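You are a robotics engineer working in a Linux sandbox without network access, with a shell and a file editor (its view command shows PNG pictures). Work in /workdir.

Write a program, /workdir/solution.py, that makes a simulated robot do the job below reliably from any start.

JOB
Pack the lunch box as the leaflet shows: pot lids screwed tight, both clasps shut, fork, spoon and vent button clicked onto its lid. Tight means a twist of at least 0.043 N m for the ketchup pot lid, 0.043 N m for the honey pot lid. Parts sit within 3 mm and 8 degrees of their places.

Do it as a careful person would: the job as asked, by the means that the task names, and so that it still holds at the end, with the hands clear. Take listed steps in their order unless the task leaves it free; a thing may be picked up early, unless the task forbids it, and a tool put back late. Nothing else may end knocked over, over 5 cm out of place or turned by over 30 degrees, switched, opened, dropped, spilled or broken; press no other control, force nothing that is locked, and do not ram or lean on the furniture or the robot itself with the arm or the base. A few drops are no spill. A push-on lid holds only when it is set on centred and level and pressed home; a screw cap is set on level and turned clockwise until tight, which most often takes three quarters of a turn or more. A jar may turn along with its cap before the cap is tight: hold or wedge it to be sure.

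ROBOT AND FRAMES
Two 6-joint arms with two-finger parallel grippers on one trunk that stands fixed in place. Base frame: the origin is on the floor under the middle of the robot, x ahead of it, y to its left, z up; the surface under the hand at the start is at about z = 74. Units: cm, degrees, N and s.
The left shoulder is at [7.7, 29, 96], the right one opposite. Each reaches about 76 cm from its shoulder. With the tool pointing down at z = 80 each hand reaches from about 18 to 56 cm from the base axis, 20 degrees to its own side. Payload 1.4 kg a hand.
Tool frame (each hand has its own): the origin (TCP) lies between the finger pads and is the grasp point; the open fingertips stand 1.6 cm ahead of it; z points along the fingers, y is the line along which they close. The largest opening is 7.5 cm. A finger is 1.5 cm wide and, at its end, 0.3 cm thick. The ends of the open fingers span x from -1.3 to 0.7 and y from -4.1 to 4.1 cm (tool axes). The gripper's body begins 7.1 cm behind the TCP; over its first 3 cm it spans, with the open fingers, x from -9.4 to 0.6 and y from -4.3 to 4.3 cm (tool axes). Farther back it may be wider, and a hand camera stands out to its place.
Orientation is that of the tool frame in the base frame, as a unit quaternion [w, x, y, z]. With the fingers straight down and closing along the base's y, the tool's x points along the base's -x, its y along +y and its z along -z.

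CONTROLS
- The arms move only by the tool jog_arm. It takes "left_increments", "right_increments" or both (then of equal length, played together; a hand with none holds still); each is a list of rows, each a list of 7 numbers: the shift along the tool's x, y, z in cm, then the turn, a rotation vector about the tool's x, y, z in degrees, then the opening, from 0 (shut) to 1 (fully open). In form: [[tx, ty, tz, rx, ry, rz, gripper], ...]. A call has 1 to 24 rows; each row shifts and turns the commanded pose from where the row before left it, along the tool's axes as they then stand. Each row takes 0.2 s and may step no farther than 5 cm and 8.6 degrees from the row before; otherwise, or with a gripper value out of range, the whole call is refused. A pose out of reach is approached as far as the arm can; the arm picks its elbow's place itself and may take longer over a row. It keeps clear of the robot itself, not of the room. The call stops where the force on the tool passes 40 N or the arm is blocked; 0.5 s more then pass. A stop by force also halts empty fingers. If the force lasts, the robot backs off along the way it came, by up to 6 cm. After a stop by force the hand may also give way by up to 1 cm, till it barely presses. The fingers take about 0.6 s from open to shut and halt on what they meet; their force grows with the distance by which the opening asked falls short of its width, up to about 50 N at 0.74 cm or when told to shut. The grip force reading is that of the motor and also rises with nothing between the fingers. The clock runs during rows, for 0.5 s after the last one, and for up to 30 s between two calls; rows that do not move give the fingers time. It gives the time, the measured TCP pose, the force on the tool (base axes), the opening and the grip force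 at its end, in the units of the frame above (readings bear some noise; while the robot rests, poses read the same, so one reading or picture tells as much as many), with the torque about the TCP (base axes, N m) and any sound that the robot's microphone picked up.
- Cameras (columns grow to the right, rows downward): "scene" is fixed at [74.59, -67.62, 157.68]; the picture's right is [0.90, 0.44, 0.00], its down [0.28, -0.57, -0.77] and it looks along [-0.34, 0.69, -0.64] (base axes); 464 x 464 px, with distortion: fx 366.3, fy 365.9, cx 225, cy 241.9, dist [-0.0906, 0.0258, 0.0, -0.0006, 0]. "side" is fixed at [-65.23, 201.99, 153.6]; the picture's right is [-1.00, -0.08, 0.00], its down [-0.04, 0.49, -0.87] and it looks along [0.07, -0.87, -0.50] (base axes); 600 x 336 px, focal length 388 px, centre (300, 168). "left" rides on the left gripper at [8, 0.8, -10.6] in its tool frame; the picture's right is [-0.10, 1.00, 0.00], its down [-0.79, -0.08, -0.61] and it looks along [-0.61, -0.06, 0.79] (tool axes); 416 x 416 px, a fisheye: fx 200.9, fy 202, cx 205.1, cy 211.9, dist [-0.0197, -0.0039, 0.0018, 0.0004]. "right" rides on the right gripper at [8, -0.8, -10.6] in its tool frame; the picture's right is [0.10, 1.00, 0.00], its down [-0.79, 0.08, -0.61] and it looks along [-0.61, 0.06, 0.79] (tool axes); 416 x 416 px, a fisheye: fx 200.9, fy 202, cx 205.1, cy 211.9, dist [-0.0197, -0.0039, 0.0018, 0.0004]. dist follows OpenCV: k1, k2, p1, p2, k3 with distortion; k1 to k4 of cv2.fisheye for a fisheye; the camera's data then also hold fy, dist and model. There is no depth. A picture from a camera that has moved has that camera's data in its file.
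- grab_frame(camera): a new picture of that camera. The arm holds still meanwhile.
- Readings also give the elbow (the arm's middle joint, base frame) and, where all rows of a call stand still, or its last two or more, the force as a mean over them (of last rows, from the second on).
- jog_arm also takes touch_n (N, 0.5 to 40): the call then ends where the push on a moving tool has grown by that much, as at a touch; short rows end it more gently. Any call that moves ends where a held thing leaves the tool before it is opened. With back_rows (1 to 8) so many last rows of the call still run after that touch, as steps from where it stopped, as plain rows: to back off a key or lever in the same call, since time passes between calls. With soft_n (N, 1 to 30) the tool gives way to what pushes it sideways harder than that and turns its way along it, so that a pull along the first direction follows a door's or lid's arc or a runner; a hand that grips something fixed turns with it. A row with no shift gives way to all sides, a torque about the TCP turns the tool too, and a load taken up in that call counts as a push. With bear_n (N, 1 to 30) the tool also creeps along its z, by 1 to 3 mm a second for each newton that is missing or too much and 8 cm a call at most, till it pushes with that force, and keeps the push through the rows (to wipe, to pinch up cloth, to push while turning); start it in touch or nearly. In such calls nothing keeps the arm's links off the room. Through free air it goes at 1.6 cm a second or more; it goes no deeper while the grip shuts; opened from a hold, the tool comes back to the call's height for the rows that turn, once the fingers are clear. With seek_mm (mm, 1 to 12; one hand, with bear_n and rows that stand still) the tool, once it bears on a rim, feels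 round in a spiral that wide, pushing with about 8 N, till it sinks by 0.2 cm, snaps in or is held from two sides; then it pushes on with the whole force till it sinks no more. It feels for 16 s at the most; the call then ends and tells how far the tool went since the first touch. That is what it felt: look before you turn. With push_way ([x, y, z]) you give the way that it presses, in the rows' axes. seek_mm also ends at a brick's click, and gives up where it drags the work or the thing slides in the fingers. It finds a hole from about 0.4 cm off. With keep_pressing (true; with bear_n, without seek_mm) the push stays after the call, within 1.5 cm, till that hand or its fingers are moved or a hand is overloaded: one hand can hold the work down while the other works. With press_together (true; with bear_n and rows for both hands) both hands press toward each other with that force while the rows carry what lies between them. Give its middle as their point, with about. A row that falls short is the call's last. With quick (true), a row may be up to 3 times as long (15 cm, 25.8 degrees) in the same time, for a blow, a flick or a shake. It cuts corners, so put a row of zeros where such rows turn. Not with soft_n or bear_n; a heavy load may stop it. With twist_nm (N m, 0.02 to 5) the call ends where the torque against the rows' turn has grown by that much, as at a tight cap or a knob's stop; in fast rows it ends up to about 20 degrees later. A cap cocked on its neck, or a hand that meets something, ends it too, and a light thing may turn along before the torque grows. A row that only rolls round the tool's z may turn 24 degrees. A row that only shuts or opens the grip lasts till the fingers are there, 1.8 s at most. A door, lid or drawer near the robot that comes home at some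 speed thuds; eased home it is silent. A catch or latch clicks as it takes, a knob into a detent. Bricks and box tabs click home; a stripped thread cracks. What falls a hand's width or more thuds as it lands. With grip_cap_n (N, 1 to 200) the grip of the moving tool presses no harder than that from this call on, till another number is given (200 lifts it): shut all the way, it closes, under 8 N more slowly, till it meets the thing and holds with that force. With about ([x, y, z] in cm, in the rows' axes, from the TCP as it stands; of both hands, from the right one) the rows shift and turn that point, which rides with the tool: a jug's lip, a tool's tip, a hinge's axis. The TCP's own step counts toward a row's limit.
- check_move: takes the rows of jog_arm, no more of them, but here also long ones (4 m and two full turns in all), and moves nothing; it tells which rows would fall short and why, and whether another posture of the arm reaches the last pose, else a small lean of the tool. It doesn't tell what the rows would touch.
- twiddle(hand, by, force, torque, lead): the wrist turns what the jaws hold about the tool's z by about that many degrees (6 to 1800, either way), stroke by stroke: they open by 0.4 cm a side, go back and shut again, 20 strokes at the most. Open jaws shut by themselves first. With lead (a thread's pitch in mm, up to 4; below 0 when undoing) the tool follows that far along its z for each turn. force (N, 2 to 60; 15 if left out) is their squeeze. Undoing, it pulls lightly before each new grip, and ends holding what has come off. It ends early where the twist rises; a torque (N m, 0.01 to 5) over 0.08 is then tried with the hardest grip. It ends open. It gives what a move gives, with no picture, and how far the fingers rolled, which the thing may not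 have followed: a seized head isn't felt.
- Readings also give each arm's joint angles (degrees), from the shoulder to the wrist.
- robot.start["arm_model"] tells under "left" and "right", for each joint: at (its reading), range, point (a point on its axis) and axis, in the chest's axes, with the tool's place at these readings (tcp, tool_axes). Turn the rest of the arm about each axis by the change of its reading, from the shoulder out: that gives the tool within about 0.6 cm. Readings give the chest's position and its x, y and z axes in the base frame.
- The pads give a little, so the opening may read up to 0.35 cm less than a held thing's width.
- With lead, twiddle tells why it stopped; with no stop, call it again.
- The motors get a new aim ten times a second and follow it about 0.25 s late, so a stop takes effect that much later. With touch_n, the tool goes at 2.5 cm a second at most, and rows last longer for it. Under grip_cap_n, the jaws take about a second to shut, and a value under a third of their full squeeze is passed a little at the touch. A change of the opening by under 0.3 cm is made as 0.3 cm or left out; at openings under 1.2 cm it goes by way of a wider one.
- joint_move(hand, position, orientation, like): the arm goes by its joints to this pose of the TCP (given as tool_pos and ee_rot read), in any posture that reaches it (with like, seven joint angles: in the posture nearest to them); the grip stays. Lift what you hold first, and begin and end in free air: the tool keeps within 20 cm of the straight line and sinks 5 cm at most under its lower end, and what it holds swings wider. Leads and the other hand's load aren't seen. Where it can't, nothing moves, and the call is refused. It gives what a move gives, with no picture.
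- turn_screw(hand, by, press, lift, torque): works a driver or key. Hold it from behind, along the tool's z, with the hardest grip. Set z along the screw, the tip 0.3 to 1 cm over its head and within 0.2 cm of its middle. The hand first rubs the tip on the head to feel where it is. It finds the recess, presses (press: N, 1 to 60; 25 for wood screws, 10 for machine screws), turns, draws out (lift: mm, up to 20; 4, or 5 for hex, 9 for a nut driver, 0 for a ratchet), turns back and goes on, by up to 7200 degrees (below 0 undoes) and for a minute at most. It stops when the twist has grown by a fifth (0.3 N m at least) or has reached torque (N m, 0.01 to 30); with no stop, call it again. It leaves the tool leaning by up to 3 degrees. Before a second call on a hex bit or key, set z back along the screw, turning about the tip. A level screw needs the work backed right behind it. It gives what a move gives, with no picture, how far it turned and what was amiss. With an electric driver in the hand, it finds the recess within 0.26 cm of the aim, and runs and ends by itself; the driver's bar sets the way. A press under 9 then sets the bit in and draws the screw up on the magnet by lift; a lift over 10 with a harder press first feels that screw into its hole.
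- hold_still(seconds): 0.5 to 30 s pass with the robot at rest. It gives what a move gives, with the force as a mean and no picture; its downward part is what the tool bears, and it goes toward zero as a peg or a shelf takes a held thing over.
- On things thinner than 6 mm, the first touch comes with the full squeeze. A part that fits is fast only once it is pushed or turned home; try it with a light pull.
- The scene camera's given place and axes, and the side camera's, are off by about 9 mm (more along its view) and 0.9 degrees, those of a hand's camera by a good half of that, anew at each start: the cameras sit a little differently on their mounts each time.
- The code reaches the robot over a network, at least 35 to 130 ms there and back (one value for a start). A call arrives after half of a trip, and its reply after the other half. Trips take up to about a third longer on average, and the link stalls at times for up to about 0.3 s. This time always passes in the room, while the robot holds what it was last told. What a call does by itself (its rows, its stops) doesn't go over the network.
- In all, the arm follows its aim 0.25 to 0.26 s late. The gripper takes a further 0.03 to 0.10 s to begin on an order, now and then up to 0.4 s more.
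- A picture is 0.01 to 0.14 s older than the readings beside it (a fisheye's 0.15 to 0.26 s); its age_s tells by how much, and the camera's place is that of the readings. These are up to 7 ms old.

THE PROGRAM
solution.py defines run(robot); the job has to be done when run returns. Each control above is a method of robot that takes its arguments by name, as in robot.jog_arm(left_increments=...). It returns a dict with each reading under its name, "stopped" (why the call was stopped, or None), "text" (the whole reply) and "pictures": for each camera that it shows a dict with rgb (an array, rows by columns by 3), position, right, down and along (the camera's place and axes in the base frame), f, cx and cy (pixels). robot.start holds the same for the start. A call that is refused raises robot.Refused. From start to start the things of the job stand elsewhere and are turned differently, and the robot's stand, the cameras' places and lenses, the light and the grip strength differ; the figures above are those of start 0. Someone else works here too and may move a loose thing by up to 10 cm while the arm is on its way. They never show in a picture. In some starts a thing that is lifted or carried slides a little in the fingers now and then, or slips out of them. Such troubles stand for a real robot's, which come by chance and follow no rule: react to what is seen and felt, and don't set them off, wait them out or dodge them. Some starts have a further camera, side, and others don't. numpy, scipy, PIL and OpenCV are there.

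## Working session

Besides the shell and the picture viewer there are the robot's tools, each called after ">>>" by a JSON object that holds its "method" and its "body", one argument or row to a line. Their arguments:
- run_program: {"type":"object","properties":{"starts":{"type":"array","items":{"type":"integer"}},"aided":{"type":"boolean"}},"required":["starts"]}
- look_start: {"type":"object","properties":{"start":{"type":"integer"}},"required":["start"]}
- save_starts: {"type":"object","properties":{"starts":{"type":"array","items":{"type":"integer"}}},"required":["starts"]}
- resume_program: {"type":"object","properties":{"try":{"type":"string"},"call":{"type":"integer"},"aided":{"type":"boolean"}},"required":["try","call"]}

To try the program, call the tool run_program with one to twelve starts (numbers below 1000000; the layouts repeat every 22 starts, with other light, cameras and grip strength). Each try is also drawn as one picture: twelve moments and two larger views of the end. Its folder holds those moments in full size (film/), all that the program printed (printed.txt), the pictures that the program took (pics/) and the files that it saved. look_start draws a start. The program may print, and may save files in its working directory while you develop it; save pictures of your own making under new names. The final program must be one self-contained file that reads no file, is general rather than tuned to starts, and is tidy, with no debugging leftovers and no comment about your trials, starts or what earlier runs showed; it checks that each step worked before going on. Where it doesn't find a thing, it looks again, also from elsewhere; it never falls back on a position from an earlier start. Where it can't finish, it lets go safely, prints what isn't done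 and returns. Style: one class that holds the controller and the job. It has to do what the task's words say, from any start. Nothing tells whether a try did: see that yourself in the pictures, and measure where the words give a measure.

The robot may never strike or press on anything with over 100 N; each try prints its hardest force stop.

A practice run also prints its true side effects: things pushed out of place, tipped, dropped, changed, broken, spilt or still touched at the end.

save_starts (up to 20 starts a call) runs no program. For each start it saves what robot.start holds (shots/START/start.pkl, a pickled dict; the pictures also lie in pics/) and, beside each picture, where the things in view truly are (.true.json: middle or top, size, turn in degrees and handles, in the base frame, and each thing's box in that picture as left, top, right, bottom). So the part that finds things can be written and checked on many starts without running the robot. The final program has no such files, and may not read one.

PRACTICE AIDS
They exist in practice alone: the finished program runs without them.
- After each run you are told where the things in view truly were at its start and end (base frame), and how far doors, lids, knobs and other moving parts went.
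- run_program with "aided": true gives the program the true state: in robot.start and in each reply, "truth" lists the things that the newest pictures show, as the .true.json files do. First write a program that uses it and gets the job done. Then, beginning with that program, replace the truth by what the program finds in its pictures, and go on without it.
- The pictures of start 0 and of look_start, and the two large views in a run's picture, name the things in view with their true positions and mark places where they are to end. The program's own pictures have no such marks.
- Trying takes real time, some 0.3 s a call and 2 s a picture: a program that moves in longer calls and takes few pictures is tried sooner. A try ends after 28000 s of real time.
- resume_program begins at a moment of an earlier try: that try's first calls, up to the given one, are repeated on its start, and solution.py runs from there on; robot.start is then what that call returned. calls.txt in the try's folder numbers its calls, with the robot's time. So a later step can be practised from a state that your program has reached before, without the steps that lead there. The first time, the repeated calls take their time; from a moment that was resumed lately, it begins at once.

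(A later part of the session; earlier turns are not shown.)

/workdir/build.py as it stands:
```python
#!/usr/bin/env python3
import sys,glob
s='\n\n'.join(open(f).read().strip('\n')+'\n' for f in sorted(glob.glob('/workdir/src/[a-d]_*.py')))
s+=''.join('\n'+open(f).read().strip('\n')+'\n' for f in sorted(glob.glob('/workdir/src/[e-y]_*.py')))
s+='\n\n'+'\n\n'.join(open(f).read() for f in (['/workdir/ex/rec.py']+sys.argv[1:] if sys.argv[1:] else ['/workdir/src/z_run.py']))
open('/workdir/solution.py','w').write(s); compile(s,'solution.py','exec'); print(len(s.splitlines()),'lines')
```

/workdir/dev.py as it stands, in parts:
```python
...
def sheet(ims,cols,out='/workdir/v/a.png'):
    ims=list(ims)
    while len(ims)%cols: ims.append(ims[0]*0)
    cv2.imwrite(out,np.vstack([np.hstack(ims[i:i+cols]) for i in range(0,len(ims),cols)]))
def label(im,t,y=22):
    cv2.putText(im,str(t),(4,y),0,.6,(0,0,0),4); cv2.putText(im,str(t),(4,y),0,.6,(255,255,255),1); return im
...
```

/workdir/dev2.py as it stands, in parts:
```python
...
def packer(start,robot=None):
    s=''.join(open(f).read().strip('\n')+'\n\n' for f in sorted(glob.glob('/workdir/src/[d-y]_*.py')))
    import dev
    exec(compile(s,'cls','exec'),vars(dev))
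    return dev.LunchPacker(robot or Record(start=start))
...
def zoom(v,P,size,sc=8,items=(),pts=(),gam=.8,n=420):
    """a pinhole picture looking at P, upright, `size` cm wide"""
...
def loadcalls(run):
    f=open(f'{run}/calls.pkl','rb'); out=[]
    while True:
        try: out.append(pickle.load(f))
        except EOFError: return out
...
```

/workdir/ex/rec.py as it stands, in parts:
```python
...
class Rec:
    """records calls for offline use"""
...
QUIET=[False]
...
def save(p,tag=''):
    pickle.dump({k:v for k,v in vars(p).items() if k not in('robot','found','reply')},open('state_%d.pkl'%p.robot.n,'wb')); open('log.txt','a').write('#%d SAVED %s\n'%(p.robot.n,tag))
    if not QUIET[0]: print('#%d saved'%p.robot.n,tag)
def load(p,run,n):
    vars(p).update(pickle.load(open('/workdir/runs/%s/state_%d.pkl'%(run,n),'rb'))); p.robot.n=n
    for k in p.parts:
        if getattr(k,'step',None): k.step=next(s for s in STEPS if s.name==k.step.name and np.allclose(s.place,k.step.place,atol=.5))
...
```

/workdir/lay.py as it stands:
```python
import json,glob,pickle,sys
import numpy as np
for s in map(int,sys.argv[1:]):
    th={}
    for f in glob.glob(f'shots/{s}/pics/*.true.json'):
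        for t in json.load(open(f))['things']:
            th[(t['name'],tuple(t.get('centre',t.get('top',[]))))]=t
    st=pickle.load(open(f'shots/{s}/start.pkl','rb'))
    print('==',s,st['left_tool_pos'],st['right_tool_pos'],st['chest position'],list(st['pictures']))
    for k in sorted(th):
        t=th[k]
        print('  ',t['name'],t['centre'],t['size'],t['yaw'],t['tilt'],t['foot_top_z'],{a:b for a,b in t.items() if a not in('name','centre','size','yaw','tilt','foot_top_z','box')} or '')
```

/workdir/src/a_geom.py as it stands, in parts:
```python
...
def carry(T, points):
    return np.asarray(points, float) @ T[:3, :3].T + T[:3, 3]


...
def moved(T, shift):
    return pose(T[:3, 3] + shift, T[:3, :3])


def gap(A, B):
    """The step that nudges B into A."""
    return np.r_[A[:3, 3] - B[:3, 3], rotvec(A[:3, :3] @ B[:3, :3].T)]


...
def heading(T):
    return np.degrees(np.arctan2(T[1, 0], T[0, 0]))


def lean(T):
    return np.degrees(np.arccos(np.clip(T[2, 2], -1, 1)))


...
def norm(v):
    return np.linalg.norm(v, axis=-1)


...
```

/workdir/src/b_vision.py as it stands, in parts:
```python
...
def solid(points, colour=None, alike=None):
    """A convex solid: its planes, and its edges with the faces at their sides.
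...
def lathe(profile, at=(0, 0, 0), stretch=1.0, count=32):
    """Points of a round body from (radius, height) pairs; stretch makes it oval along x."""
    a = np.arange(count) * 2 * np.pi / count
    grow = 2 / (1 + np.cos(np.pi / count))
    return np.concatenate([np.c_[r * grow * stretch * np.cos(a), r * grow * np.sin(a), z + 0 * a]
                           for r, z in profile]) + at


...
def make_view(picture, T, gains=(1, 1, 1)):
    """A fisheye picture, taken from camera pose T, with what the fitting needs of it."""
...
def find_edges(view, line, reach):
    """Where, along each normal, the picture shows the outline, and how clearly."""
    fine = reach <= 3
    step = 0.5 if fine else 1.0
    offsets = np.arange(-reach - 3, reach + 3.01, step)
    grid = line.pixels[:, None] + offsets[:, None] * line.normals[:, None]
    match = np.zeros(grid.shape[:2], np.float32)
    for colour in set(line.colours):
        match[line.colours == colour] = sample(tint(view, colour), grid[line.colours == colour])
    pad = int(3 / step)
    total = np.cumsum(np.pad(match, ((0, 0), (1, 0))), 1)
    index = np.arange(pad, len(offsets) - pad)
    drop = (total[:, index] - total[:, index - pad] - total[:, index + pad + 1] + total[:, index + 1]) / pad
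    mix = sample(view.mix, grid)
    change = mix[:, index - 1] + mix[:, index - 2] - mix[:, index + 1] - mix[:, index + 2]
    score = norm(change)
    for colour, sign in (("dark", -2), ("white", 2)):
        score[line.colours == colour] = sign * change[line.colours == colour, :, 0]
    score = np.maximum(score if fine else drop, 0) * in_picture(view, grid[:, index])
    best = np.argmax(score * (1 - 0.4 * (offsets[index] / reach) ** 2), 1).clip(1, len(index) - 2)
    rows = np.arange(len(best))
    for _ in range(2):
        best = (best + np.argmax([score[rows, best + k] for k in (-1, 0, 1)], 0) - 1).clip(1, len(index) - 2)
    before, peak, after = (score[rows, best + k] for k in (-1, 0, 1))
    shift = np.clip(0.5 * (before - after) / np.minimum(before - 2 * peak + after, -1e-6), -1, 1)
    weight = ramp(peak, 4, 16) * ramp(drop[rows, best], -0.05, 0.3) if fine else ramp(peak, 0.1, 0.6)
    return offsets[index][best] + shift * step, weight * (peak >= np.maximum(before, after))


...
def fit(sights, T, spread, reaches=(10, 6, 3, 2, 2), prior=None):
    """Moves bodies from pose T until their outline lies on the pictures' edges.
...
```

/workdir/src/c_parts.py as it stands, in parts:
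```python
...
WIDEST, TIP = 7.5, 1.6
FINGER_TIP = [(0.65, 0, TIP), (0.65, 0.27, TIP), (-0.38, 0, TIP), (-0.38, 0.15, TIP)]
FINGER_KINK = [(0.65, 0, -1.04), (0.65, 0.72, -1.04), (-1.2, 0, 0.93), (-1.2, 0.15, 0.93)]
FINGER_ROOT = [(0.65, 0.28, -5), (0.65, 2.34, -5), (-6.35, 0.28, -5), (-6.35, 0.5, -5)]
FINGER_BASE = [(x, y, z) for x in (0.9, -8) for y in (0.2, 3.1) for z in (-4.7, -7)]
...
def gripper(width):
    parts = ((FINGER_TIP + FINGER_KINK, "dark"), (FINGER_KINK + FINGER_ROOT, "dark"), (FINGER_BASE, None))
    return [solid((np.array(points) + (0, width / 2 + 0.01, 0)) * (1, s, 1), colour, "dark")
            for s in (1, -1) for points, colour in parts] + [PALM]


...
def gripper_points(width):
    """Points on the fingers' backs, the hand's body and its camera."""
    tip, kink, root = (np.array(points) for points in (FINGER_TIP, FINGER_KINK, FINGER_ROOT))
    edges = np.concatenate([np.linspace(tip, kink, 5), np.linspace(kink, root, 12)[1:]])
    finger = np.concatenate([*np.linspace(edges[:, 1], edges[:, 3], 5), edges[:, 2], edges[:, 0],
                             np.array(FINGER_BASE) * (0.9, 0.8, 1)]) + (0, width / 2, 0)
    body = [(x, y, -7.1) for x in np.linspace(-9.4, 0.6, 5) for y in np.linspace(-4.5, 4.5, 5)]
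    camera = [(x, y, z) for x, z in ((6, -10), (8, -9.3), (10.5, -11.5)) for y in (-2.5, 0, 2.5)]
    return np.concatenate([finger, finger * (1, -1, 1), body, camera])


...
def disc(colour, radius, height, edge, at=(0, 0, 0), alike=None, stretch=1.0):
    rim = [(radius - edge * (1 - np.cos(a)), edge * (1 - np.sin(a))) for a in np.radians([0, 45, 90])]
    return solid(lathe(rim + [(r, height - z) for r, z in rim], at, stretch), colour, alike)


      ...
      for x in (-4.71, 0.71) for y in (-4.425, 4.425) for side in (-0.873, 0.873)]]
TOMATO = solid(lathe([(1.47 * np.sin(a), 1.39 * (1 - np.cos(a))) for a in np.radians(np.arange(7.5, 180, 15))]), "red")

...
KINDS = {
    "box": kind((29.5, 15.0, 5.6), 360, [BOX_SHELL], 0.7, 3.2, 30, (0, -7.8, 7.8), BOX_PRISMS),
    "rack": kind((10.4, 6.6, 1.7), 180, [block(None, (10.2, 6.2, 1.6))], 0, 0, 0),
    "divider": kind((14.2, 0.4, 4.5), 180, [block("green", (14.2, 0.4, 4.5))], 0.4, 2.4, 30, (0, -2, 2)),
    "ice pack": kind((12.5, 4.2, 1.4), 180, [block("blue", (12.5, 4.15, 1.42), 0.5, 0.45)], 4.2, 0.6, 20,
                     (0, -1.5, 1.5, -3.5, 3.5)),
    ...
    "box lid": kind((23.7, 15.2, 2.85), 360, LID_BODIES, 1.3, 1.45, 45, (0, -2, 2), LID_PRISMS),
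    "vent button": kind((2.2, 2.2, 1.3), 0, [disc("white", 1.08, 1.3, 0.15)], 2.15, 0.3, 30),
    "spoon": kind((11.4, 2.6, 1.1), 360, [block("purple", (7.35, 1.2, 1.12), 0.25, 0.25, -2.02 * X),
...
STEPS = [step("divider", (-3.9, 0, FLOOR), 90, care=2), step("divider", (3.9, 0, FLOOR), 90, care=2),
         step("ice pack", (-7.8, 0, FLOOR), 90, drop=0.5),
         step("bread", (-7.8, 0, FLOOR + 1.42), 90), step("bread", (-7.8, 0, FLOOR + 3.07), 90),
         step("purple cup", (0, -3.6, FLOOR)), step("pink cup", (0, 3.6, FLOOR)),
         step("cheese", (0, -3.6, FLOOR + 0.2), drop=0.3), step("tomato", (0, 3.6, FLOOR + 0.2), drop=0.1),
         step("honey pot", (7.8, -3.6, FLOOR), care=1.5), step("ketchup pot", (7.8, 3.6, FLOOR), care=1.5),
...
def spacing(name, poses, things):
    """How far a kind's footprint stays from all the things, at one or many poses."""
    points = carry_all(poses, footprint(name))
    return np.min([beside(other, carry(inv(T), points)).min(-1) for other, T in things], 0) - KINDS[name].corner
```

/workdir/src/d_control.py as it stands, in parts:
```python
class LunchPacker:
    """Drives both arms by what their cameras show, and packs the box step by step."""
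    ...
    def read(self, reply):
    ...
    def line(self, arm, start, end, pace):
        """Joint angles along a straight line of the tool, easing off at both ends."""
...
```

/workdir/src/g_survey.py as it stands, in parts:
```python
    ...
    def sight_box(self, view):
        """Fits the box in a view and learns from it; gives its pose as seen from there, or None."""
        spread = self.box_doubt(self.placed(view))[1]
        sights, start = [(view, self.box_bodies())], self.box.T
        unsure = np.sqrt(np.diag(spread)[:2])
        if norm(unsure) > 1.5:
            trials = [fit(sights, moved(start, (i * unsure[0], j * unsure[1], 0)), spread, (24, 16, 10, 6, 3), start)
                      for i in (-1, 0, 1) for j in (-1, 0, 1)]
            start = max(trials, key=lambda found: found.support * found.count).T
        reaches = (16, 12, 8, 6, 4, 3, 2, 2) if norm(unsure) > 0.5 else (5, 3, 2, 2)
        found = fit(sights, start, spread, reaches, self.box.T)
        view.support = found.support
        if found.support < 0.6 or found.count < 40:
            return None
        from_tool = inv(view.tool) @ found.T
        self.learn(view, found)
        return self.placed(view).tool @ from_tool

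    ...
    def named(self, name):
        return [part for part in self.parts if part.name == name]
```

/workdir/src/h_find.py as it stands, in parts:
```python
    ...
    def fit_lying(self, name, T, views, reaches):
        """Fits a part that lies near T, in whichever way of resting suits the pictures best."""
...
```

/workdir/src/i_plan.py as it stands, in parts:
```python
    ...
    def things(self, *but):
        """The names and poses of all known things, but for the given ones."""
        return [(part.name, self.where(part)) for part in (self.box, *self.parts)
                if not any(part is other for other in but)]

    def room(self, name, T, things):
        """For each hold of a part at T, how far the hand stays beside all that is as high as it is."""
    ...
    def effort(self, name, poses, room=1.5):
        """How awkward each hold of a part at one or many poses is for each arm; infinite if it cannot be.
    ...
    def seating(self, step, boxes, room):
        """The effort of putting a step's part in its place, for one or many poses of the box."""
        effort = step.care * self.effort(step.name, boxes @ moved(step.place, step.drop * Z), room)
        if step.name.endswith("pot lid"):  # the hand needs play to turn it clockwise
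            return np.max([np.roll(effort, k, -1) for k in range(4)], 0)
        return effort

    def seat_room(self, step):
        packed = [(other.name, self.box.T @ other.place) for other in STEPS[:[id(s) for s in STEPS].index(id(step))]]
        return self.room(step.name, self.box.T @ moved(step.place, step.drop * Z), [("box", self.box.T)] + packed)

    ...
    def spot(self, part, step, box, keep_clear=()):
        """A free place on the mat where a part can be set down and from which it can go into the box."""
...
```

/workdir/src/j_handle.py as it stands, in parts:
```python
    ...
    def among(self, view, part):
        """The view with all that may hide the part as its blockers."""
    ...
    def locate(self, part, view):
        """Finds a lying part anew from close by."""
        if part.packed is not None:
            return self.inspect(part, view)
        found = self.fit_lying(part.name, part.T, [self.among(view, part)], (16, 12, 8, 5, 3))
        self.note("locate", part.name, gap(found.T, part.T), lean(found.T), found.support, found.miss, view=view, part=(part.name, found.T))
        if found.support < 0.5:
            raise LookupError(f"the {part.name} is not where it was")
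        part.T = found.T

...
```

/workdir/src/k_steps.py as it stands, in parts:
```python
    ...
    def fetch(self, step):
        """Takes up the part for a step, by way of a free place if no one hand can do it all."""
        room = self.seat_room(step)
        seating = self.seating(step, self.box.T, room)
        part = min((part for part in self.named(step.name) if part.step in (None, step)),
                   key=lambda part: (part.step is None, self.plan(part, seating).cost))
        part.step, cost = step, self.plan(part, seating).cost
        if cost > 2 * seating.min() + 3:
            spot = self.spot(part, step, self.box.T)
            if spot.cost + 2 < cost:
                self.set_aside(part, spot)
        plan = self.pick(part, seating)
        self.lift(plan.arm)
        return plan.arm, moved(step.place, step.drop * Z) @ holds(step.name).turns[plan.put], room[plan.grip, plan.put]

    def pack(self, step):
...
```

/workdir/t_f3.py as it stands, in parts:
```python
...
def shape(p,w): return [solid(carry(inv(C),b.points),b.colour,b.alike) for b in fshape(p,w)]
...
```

View /workdir/v/a.png

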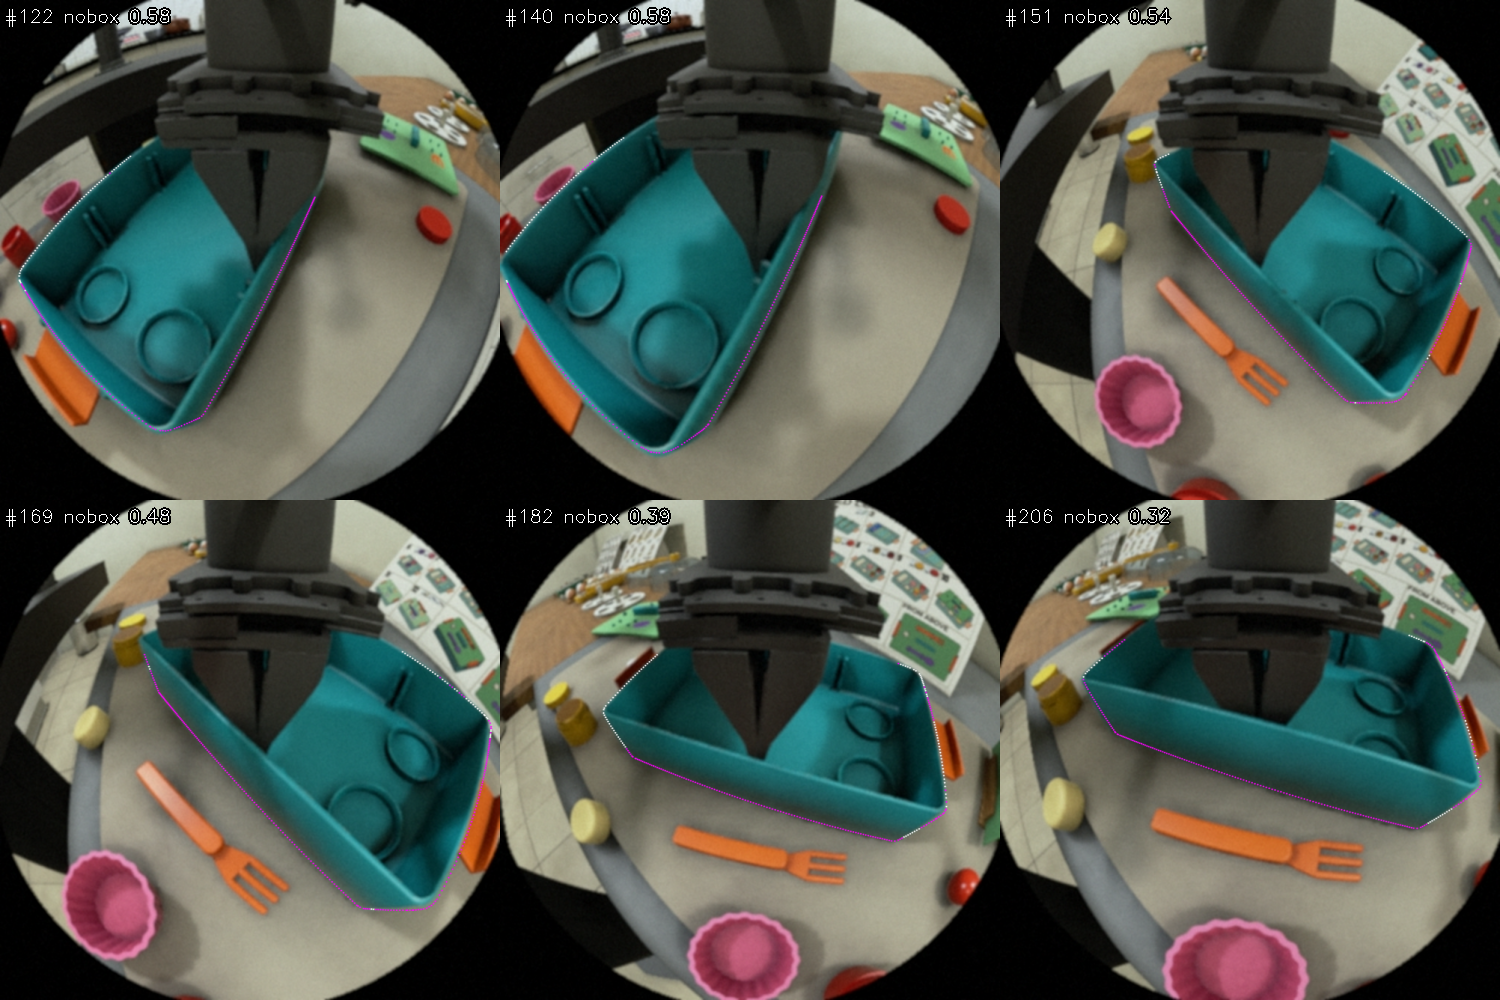

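```bash
cd /workdir
python3 - <<'E'
import re
def sub(f,a,b,n=1):
    s=open(f).read(); assert a in s,(f,a); open(f,'w').write(s.replace(a,b) if n==0 else s.replace(a,b,n))
sub('src/c_parts.py','''    tip, kink, root = (np.array(points) for points in (FINGER_TIP, FINGER_KINK, FINGER_ROOT))
    edges = np.concatenate([np.linspace(tip, kink, 5), np.linspace(kink, root, 12)[1:]])
    finger = np.concatenate([*np.linspace(edges[:, 1], edges[:, 3], 5), edges[:, 2], edges[:, 0],
                             np.array(FINGER_BASE) * (0.9, 0.8, 1)]) + (0, width / 2, 0)
''','''    z = np.linspace(TIP, -5, 15)
    thickness, back = np.interp(z, (-5, -1.04, TIP), (2.34, 0.72, 0.27)), np.interp(z, (-5, 0.93, TIP), (-7.2, -1.2, -0.38))
    finger = np.concatenate([np.c_[x, side * thickness, z] for side, count in ((1, 5), (0, 2))
                             for x in np.linspace(back, 0.65, count)] + [np.array(FINGER_BASE) * (1, 0.8, 1)])
    finger += (0, width / 2, 0)
''')
sub('src/c_parts.py','''[disc("white", 1.08, 1.3, 0.15)], 2.15, 0.3, 30),''','''[disc("white", 1.05, 0.02, 0.005, 1.25 * Z), disc(None, 1.0, 1.1, 0.1)],
                        2.1, 0.3, 30),''')
sub('src/b_vision.py','''    for colour, sign in (("dark", -2), ("white", 2)):
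        score[line.colours == colour] = sign * change[line.colours == colour, :, 0]
''','''    score[line.colours == "dark"] = -2 * change[line.colours == "dark", :, 0]
    white = line.colours == "white"  # lighter or darker than what is around it, as the light falls
    score[white] = 120 * np.abs(change[white, :, 0]) / (mix[white][:, index, 0] + 8)
    drop[white] = np.maximum(drop[white], 0.3 if fine else score[white] / 80)
''')
sub('src/k_steps.py','if part.step in (None, step)),','if part.step is None or part.step is step),')
sub('src/g_survey.py','if found.support < 0.6 or found.count < 40:','if found.support < (0.6 if norm(unsure) > 0.5 else 0.45) or found.count < 40:')
sub('src/j_handle.py','''        found = self.fit_lying(part.name, part.T, [self.among(view, part)], (16, 12, 8, 5, 3))
''','''        if spacing(part.name, part.T, [("box", self.box.T)]) < 8:
            self.sight_box(view)
        found = self.fit_lying(part.name, part.T, [self.among(view, part)], (16, 12, 8, 5, 3))
''')
E
cat > t_vb.py <<'E'
from dev2 import *
ims=[]
for run,want in (('018_start9',(56,58,67,73)),('018_start10',(59,65,71))):
  f=open(f'runs/{run}/views.pkl','rb')
  while True:
    try: d=pickle.load(f)
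    except EOFError: break
    if d['n'] not in want: continue
    d['pic']['rgb']=cv2.imdecode(d['pic']['rgb'],1); v=make_view(d['pic'],d['T'],d['gains']); v.blockers=[(b,d['tool']) for b in gripper(round(d['width'],1))]
    B=KINDS['vent button'].bodies; T=d['part'][1]
    for off in ((0,0,0),(.7,0,0),(-.7,0,0),(0,.7,0),(0,-.7,0)):
        r=fit([(v,B)],moved(T,off),(1,1,.15,.5,.5,.5),(12,8,5,3,2,2)); print(d['n'],gap(r.T,T)[:3],'%.2f %.2f'%(r.support,r.miss),end=' | ')
    print()
    ims.append(label(zoom(v,carry(T,.5*Z),6,items=[(B,r.T)],n=300),d['n']))
sheet(ims,4)
E
python3 t_vb.py
```

```text
56 [-0.45 -0.33  0.19] 1.00 0.63 | 56 [-0.44 -0.32  0.18] 1.00 0.63 | 56 [-0.45 -0.33  0.19] 1.00 0.63 | 56 [-0.44 -0.32  0.19] 1.00 0.61 | 56 [-0.45 -0.33  0.19] 1.00 0.62 | 
58 [-0.51 -0.46  0.2 ] 0.93 0.60 | 58 [-0.5  -0.46  0.19] 0.93 0.62 | 58 [-0.51 -0.46  0.21] 0.93 0.59 | 58 [-0.51 -0.46  0.2 ] 0.93 0.60 | 58 [-0.51 -0.46  0.2 ] 0.93 0.60 | 
67 [-0.34  0.87 -0.08] 0.72 0.31 | 67 [ 1.05 -0.52  0.  ] 0.33 0.58 | 67 [-0.64  0.83  0.05] 0.60 0.59 | 67 [-0.4   0.82 -0.1 ] 0.80 0.59 | 67 [-0.21 -1.1   0.01] 0.31 0.37 | 
73 [-0.41  0.73  0.02] 0.79 0.48 | 73 [-0.32  0.71  0.01] 0.58 0.32 | 73 [-0.42  0.73  0.02] 0.75 0.50 | 73 [-0.41  0.73  0.02] 0.79 0.48 | 73 [ 0.04  0.3  -0.01] 0.21 0.58 | 
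59 [0.03 0.08 0.1 ] 0.96 0.35 | 59 [0.03 0.08 0.11] 0.96 0.35 | 59 [0.03 0.07 0.08] 0.96 0.37 | 59 [0.03 0.09 0.11] 0.96 0.34 | 59 [0.03 0.07 0.07] 1.00 0.42 | 
65 [-0.66  0.43  0.06] 0.95 0.28 | 65 [1.41 0.11 0.02] 0.23 0.32 | 65 [-0.68  0.15 -0.  ] 0.59 0.46 | 65 [-0.65  0.43  0.06] 0.95 0.30 | 65 [ 0.27 -1.38  0.01] 0.38 0.40 | 
71 [-0.46  0.39  0.07] 0.67 0.48 | 71 [-0.46  0.38  0.07] 0.67 0.48 | 71 [-0.48  0.38  0.1 ] 0.70 0.51 | 71 [-0.47  0.39  0.08] 0.67 0.47 | 71 [-0.47  0.38  0.08] 0.70 0.52 | 
```

View /workdir/v/a.png

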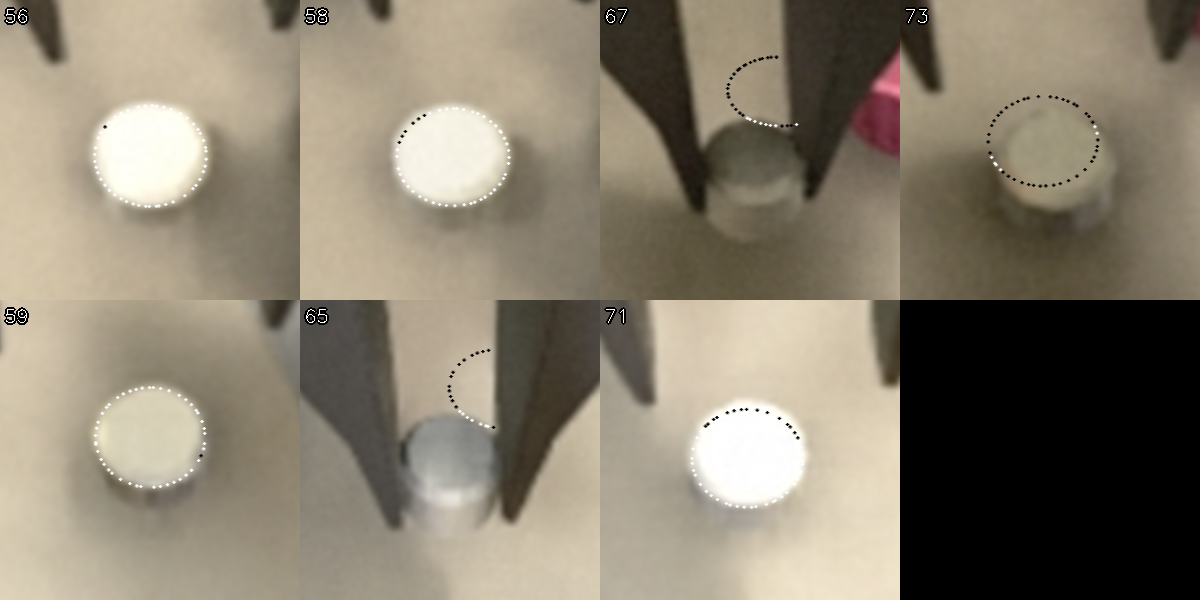

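```bash
cd /workdir && cat > ed.py <<'E'
def sub(f,a,b,n=1):
    f=f if '/' in f else 'src/'+f+'.py'
    s=open(f).read(); assert a in s,(f,a); open(f,'w').write(s.replace(a,b) if n==0 else s.replace(a,b,n))
def cut(f,a,b,new):
    """replace from the start of a up to (not including) b"""
    f=f if '/' in f else 'src/'+f+'.py'
    s=open(f).read(); i=s.index(a); j=s.index(b,i+1) if b else len(s); open(f,'w').write(s[:i]+new+s[j:])
E
python3 - <<'E'
from ed import *
sub('c_parts','''[disc("white", 1.05, 0.02, 0.005, 1.25 * Z), disc(None, 1.0, 1.1, 0.1)],
                        2.1, 0.3, 30),''','''BUTTON_BODIES, 2.1, 0.3, 30),''')
sub('c_parts','''TOMATO = ''','''BUTTON_BODIES = [solid(lathe([(1.08, 1.12), (1.04, 1.25), (0.92, 1.32)]), "white"),
                 solid(lathe([(1.04, 0), (1.06, 1.2)]), "white", "shade")]
TOMATO = ''')
sub('b_vision','''    score[white] = 120 * np.abs(change[white, :, 0]) / (mix[white][:, index, 0] + 8)
''','''    score[white] = np.hypot(120 * change[white, :, 0] / (mix[white][:, index, 0] + 8), norm(change[white, :, 1:]))
''')
E
sed -i 's/for off in ((0,0,0),(.7,0,0),(-.7,0,0),(0,.7,0),(0,-.7,0)):/rs=[]\n    for off in ((0,0,0),(.7,0,0),(-.7,0,0),(0,.7,0),(0,-.7,0)):/; s/(12,8,5,3,2,2)); print/(12,8,5,3,2,2)); rs.append(r); print/; s/^    print()/    print(); r=max(rs,key=rating)/' t_vb.py; python3 t_vb.py
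```

```text
56 [-0.38 -0.28  0.2 ] 0.91 0.43 | 56 [-0.38 -0.28  0.2 ] 0.91 0.43 | 56 [-0.38 -0.28  0.2 ] 0.91 0.43 | 56 [-0.38 -0.28  0.2 ] 0.91 0.43 | 56 [-0.38 -0.28  0.2 ] 0.91 0.43 | 
58 [-0.46 -0.38  0.23] 0.90 0.34 | 58 [-0.46 -0.38  0.22] 0.90 0.34 | 58 [-0.46 -0.38  0.23] 0.90 0.34 | 58 [-0.46 -0.38  0.23] 0.90 0.34 | 58 [-0.46 -0.38  0.23] 0.90 0.34 | 
67 [-0.29  0.54 -0.32] 0.82 0.46 | 67 [ 0.19 -0.49 -0.01] 0.33 0.41 | 67 [-0.49  0.8   0.02] 0.57 0.50 | 67 [-0.29  0.55 -0.32] 0.82 0.47 | 67 [ 0.19 -0.49 -0.01] 0.34 0.38 | 
73 [-0.38  0.6  -0.09] 0.71 0.52 | 73 [-0.27  0.58 -0.09] 0.64 0.51 | 73 [-0.38  0.6  -0.1 ] 0.73 0.53 | 73 [-0.38  0.6  -0.09] 0.73 0.54 | 73 [-0.23  0.57 -0.05] 0.61 0.45 | 
59 [0.   0.03 0.08] 0.91 0.32 | 59 [0.   0.03 0.08] 0.91 0.32 | 59 [0.   0.03 0.08] 0.91 0.33 | 59 [0.   0.03 0.09] 0.93 0.33 | 59 [-0.    0.03  0.08] 0.91 0.32 | 
65 [-0.66  0.15 -0.01] 0.48 0.59 | 65 [ 0.   -0.04 -0.01] 0.38 0.34 | 65 [-0.48  0.32 -0.13] 0.87 0.35 | 65 [-0.47  0.32 -0.14] 0.87 0.34 | 65 [ 0.35 -0.26 -0.  ] 0.26 0.33 | 
71 [-0.42  0.3   0.25] 0.86 0.49 | 71 [-0.41  0.3   0.25] 0.86 0.50 | 71 [-0.42  0.31  0.26] 0.86 0.49 | 71 [-0.42  0.31  0.26] 0.86 0.49 | 71 [-0.41  0.3   0.25] 0.86 0.50 | 
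```

View /workdir/v/a.png

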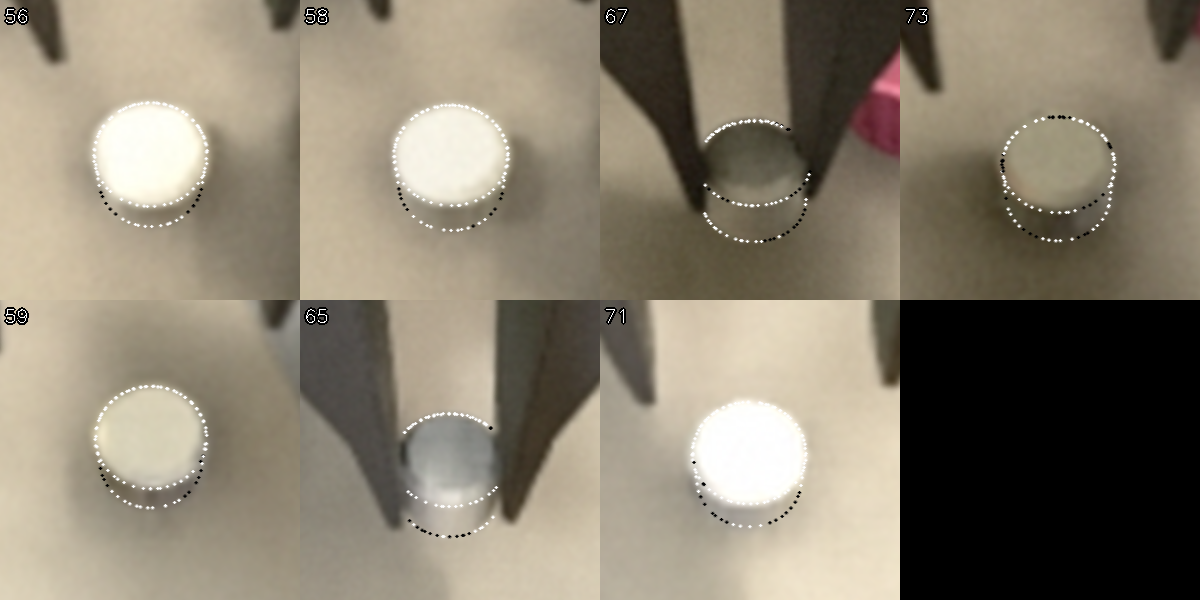

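```bash
cd /workdir && cat >> ex/rec.py <<'E'
def guarded(f):
    def run(robot):
        robot=Rec(robot); p=LunchPacker(robot); t=time.time()
        try: f(p)
        except Exception as e:
            tb=traceback.extract_tb(e.__traceback__); open('log.txt','a').write('#%d EXC %r %s\n'%(robot.n,e,' < '.join('%s:%d'%(x.name,x.lineno) for x in tb[::-1][:6]))); print('EXC',repr(e)[:100])
        open('log.txt','a').write('wall %.0f cpu %.0f\n'%(time.time()-t,time.process_time()))
    return run
E
cat > ex/e11.py <<'E'
@guarded
def run(p):
    QUIET[0]=True; load(p,'018_start3',110); p.read(p.robot.start)
    p.screw=p.click=None
    for st in STEPS[1:11]:
        p.pack(st); save(p,st.name)
E
python3 build.py ex/e11.py
```

```text
1648 lines
```

>>> {"method": "resume_program", "body": {
  "try": "018_start3",
  "call": 110,
  "aided": true
}}

```text
start 3: the program ran to its end; ended at 239 s after 29 calls; force stops 0; side effects: none; picture: runs/020_start3/film.png
truly, at the start (base frame, cm): lunch box middle [48.5, -9.0, 77.6], turned -90.0 degrees; divider middle [49.0, -29.3, 77.5], turned -90.0 degrees; divider middle [49.0, -33.7, 77.5], turned -90.0 degrees; ice pack middle [55.9, -47.4, 75.2], turned 128.0 degrees; egg bread finger middle [35.4, -47.2, 75.3], turned -95.0 degrees; egg bread finger middle [34.4, -40.9, 75.6], turned -95.0 degrees; pink snack cup middle [24.9, -16.5, 76.1], turned -144.0 degrees; purple snack cup middle [29.3, -31.8, 76.1], turned -139.0 degrees; cherry tomato middle [36.7, -27.5, 76.2], turned -90.0 degrees; round cheese middle [22.5, -2.5, 75.5], turned -86.0 degrees; ketchup pot middle [26.6, -24.2, 76.5], turned 91.0 degrees; honey pot middle [25.7, 8.2, 76.5], turned 161.0 degrees; lunch box lid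 middle [45.6, 29.4, 76.1], turned -76.0 degrees; ketchup pot lid middle [54.2, 11.2, 75.4], turned -70.0 degrees; honey pot lid middle [24.4, 19.1, 75.4], turned -51.0 degrees; lunch fork middle [36.3, -1.0, 75.3], turned -90.0 degrees
truly, at the end (base frame, cm): lunch box middle [40.0, -7.0, 77.6], turned -68.0 degrees; divider middle [41.6, -10.6, 77.4], turned -68.0 degrees; divider middle [38.6, -3.4, 77.4], turned -67.0 degrees; ice pack middle [55.9, -47.4, 75.2], turned 128.0 degrees; egg bread finger middle [35.4, -47.2, 75.3], turned -95.0 degrees; egg bread finger middle [34.4, -40.9, 75.6], turned -95.0 degrees; pink snack cup middle [24.9, -16.5, 76.1], turned -144.0 degrees; purple snack cup middle [29.3, -31.8, 76.1], turned -139.0 degrees; cherry tomato middle [36.7, -27.5, 76.2], turned -90.0 degrees; round cheese middle [22.4, -2.5, 75.4], turned -86.0 degrees; ketchup pot middle [26.6, -24.2, 76.5], turned 91.0 degrees; honey pot middle [25.7, 8.2, 76.5], turned 161.0 degrees; lunch box lid middle [45.6, 29.4, 76.1], turned -76.0 degrees; ketchup pot lid middle [54.2, 11.2, 75.4], turned -70.0 degrees; honey pot lid middle [24.4, 19.1, 75.4], turned -51.0 degrees; lunch fork middle [30.2, -12.9, 75.3], turned -60.0 degrees
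EXC LookupError('the ice pack is out of reach')
```

```bash
cd /workdir && cat runs/020_start3/log.txt | cut -c1-170
```

```text
#110 PLAN divider right 0.01 0.00 1.50
#112 locate divider [0.04 .58 -.07 -.37 -.37 .12] 0.15 0.76 0.18
#114 down [0.04 -.01 .08 .01 -.01 -.03]
#115 picked [-.02 -.05 -.14 -.23 .04 -.01] 0.32 31.20
#118 measure divider [0.16 .04 -.29 -.68 1.76 -.02] 0.93 0.34
#123 measure divider [-.02 -.00 .00 .05 .15 -.01] 0.93 0.31
#126 aligned [0.01 .09 5.50 .68 -.45 .09]
#134 rib [-.00 .03 3.99 -.49 -.52 .08]
#135 in [0.03 -.04 3.32 -.16 -.19 .27]
#136 put [0.08 -.01 .47 -.20 .04 .04] 80.02 1.50
#139 inspect divider [-.01 .33 -.00 .04 .25 .00] 1.00 0.23
#139 END divider [-.01 .33 -.00 .04 .25 .00] [3.94 .13 .40 .00 .00] [-3.86 .05 .40 1.00 .00]
#139 SAVED divider
#139 EXC LookupError('the ice pack is out of reach') pick:1436 < fetch:1540 < pack:1545 < run:1648 < run:1636
wall 46 cpu 1
```

```bash
cd /workdir && cat > t_room.py <<'E'
from dev2 import *
run='runs/020_start3'; C=loadcalls('runs/018_start3'); p=packer(C[0][2]); vars(p).update(pickle.load(open(run+'/state_139.pkl','rb')))
import dev
for st in dev.STEPS:
    r=p.seat_room(st); e=p.seating(st,p.box.T,r)
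    print(st.name,'best effort',e.min((1,2)),'n ok',np.isfinite(e).sum((1,2)))
    print('   room by grip (max over turns)',r.max(1)[:12],' turns>.15 at pitch0:',(r[0]>.15).sum(),'/',r.shape[1])
E
python3 t_room.py
```

```text
divider best effort [0.3  0.01] n ok [29 18]
   room by grip (max over turns) [1.5 1.5 1.5 1.5 1.5 1.5 1.5 1.5 1.5 1.5 1.5 1.5]  turns>.15 at pitch0: 2 / 2
divider best effort [6.49 0.  ] n ok [ 6 18]
   room by grip (max over turns) [1.5 1.5 1.5 1.5 1.5 1.5 1.5 1.5 1.5 1.5 1.5 1.5]  turns>.15 at pitch0: 2 / 2
ice pack best effort [0.73 0.64] n ok [18  9]
   room by grip (max over turns) [ 0.27  0.27  0.07  0.07 -0.12 -0.12  0.27  0.27  0.07  0.07 -0.12 -0.12]  turns>.15 at pitch0: 2 / 2
bread best effort [0.23 0.14] n ok [9 6]
   room by grip (max over turns) [0.81 0.81 0.81 0.62 0.62 0.42]  turns>.15 at pitch0: 2 / 2
bread best effort [0.14 0.07] n ok [9 6]
   room by grip (max over turns) [1.21 1.21 1.21 1.21 1.21 1.21]  turns>.15 at pitch0: 2 / 2
purple cup best effort [0.32 0.18] n ok [14 23]
   room by grip (max over turns) [0.7  1.36 1.08 1.5  1.28 0.81 0.7  1.36 1.08 1.5  1.28 0.81]  turns>.15 at pitch0: 2 / 24
pink cup best effort [0.33 0.57] n ok [15 25]
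   room by grip (max over turns) [0.46 0.57 0.83 0.8  0.78 0.67 0.46 0.57 0.83 0.8  0.78 0.67]  turns>.15 at pitch0: 1 / 24
cheese best effort [1.11 1.11] n ok [26 27]
   room by grip (max over turns) [-0.05 -0.01  0.19  0.18  0.02 -0.  ]  turns>.15 at pitch0: 0 / 24
tomato best effort [1.29 1.08] n ok [41 56]
   room by grip (max over turns) [-0.02  0.16  0.2   0.23  0.2   0.18]  turns>.15 at pitch0: 0 / 24
honey pot best effort [2.21 0.37] n ok [ 7 31]
   room by grip (max over turns) [0.56 0.56 0.38 0.47 0.62 0.7 ]  turns>.15 at pitch0: 2 / 24
ketchup pot best effort [2.56 0.47] n ok [ 7 37]
   room by grip (max over turns) [0.56 0.56 0.38 0.47 0.62 0.7 ]  turns>.15 at pitch0: 2 / 24
honey pot lid best effort [4.21 1.59] n ok [ 9 64]
   room by grip (max over turns) [0.22 0.23 0.23 0.24 0.24 0.22]  turns>.15 at pitch0: 16 / 24
ketchup pot lid best effort [4.85 1.66] n ok [ 5 59]
   room by grip (max over turns) [0.22 0.23 0.23 0.24 0.24 0.22]  turns>.15 at pitch0: 16 / 24
box lid best effort [1.12 0.29] n ok [13 35]
   room by grip (max over turns) [1.5 1.5 1.5 1.5 1.5 1.5 1.5 1.5 1.5 1.5 1.5 1.5]  turns>.15 at pitch0: 1 / 1
vent button best effort [0.31 0.39] n ok [90 89]
   room by grip (max over turns) [0.78 0.8  0.82 0.83 0.83 0.8 ]  turns>.15 at pitch0: 24 / 24
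spoon best effort [0.5  0.24] n ok [ 5 11]
   room by grip (max over turns) [1.5 1.5 1.5 1.5 1.5 1.5 1.5 1.5 1.5 1.5 1.5 1.5]  turns>.15 at pitch0: 1 / 1
fork best effort [1.13 0.37] n ok [ 4 10]
   room by grip (max over turns) [1.5 1.5 1.5 1.5 1.5 1.5 1.5 1.5 1.5 1.5 1.5 1.5]  turns>.15 at pitch0: 1 / 1
```

```bash
cd /workdir && cat >> t_room.py <<'E'
print('----')
part=p.named('ice pack')[0]; print(part.T[:3,3],heading(part.T),lean(part.T)); room=p.room('ice pack',part.T,p.things(part)); print(room.T); print(p.effort('ice pack',part.T,room)[1].T);print(p.effort('ice pack',part.T)[1].T)
print(p.spot(part,dev.STEPS[2],p.box.T).cost)
E
python3 t_room.py | sed -n '/----/,$p'
```

```text
----
[ 56.37 -46.57  74.56] 39.099011577813485 15.703694302678892
[[1.5 1.5 1.5 1.5 1.5 1.5 1.5 1.5 1.5 1.5 1.5 1.5 1.5 1.5 1.5 1.5 1.5 1.5 1.5 1.5 1.5 1.5 1.5 1.5 1.5 1.5 1.5 1.5 1.5 1.5]
 [1.5 1.5 1.5 1.5 1.5 1.5 1.5 1.5 1.5 1.5 1.5 1.5 1.5 1.5 1.5 1.5 1.5 1.5 1.5 1.5 1.5 1.5 1.5 1.5 1.5 1.5 1.5 1.5 1.5 1.5]]
[[inf inf inf inf inf inf inf inf inf inf inf inf inf inf inf inf inf inf inf inf inf inf inf inf inf inf inf inf inf inf]
 [inf inf inf inf inf inf inf inf inf inf inf inf inf inf inf inf inf inf inf inf inf inf inf inf inf inf inf inf inf inf]]
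[[inf inf inf inf inf inf inf inf inf inf inf inf inf inf inf inf inf inf inf inf inf inf inf inf inf inf inf inf inf inf]
 [inf inf inf inf inf inf inf inf inf inf inf inf inf inf inf inf inf inf inf inf inf inf inf inf inf inf inf inf inf inf]]
inf
```

```bash
cd /workdir && cat t_p2.py; python3 lay.py 3 | grep ice; ls v/st*.pkl | wc -l
```

```text
from dev2 import *
import dev
def state(s):
    p=packer(pickle.load(open(f'shots/{s}/start.pkl','rb'))); vars(p).update(pickle.load(open(f'v/st{s}.pkl','rb'))); type(p).note=lambda *a,**k:None; return p
if __name__=='__main__':
 for s in map(int,sys.argv[1:]):
    p=state(s); t=time.time(); B=p.workplace(); t1=time.time()-t; o=[]
    blk=[k for k in p.parts if p.in_the_way(k,B[None])[0]]
    for k in blk:
        st=next(x for x in STEPS if x.name==k.name); sp=p.spot(k,st,B,p.sweep(B)); o.append('park %s %.1f'%(k.name,sp.cost))
        if sp.cost<np.inf: k.T=sp.T
    pl=p.plan(p.box,p.effort('box',B,p.room('box',B,p.things(p.box)))); o.append('box %s%.1f'%(pl.arm.hand[0],pl.cost)); b0=p.box.T; p.box.T=B; o.append('|')
    for st in STEPS:
        se=p.seating(st,B,p.seat_room(st)); k,pl=min([(k,p.plan(k,se)) for k in p.named(st.name) if k.packed is None],key=lambda x:x[1].cost); e=''
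        if pl.cost>2*se.min()+3 or pl.cost==np.inf:
            sp=p.spot(k,st,B)
            if sp.cost+2<pl.cost: e='(%.0f>S%.0f)'%(pl.cost,sp.cost); k.T=sp.T; pl=p.plan(k,se)
        o.append('%s%s%s%.0f'%(''.join(w[:2 if i==0 else 1] for i,w in enumerate(st.name.split())),e,pl.arm.hand[0].upper(),pl.cost)); k.packed=st.place
    print(s,'%.0f,%.0f>%.0f,%.0f,%.0f'%(*b0[:2,3],*B[:2,3],heading(B)),' '.join(o),'t%.0f/%.0f'%(t1,time.time()-t))
   ice pack [55.9, -47.4, 75.2] [4.2, 12.5, 1.4] 128.0 15 [74.0, 76.4] 
22
```

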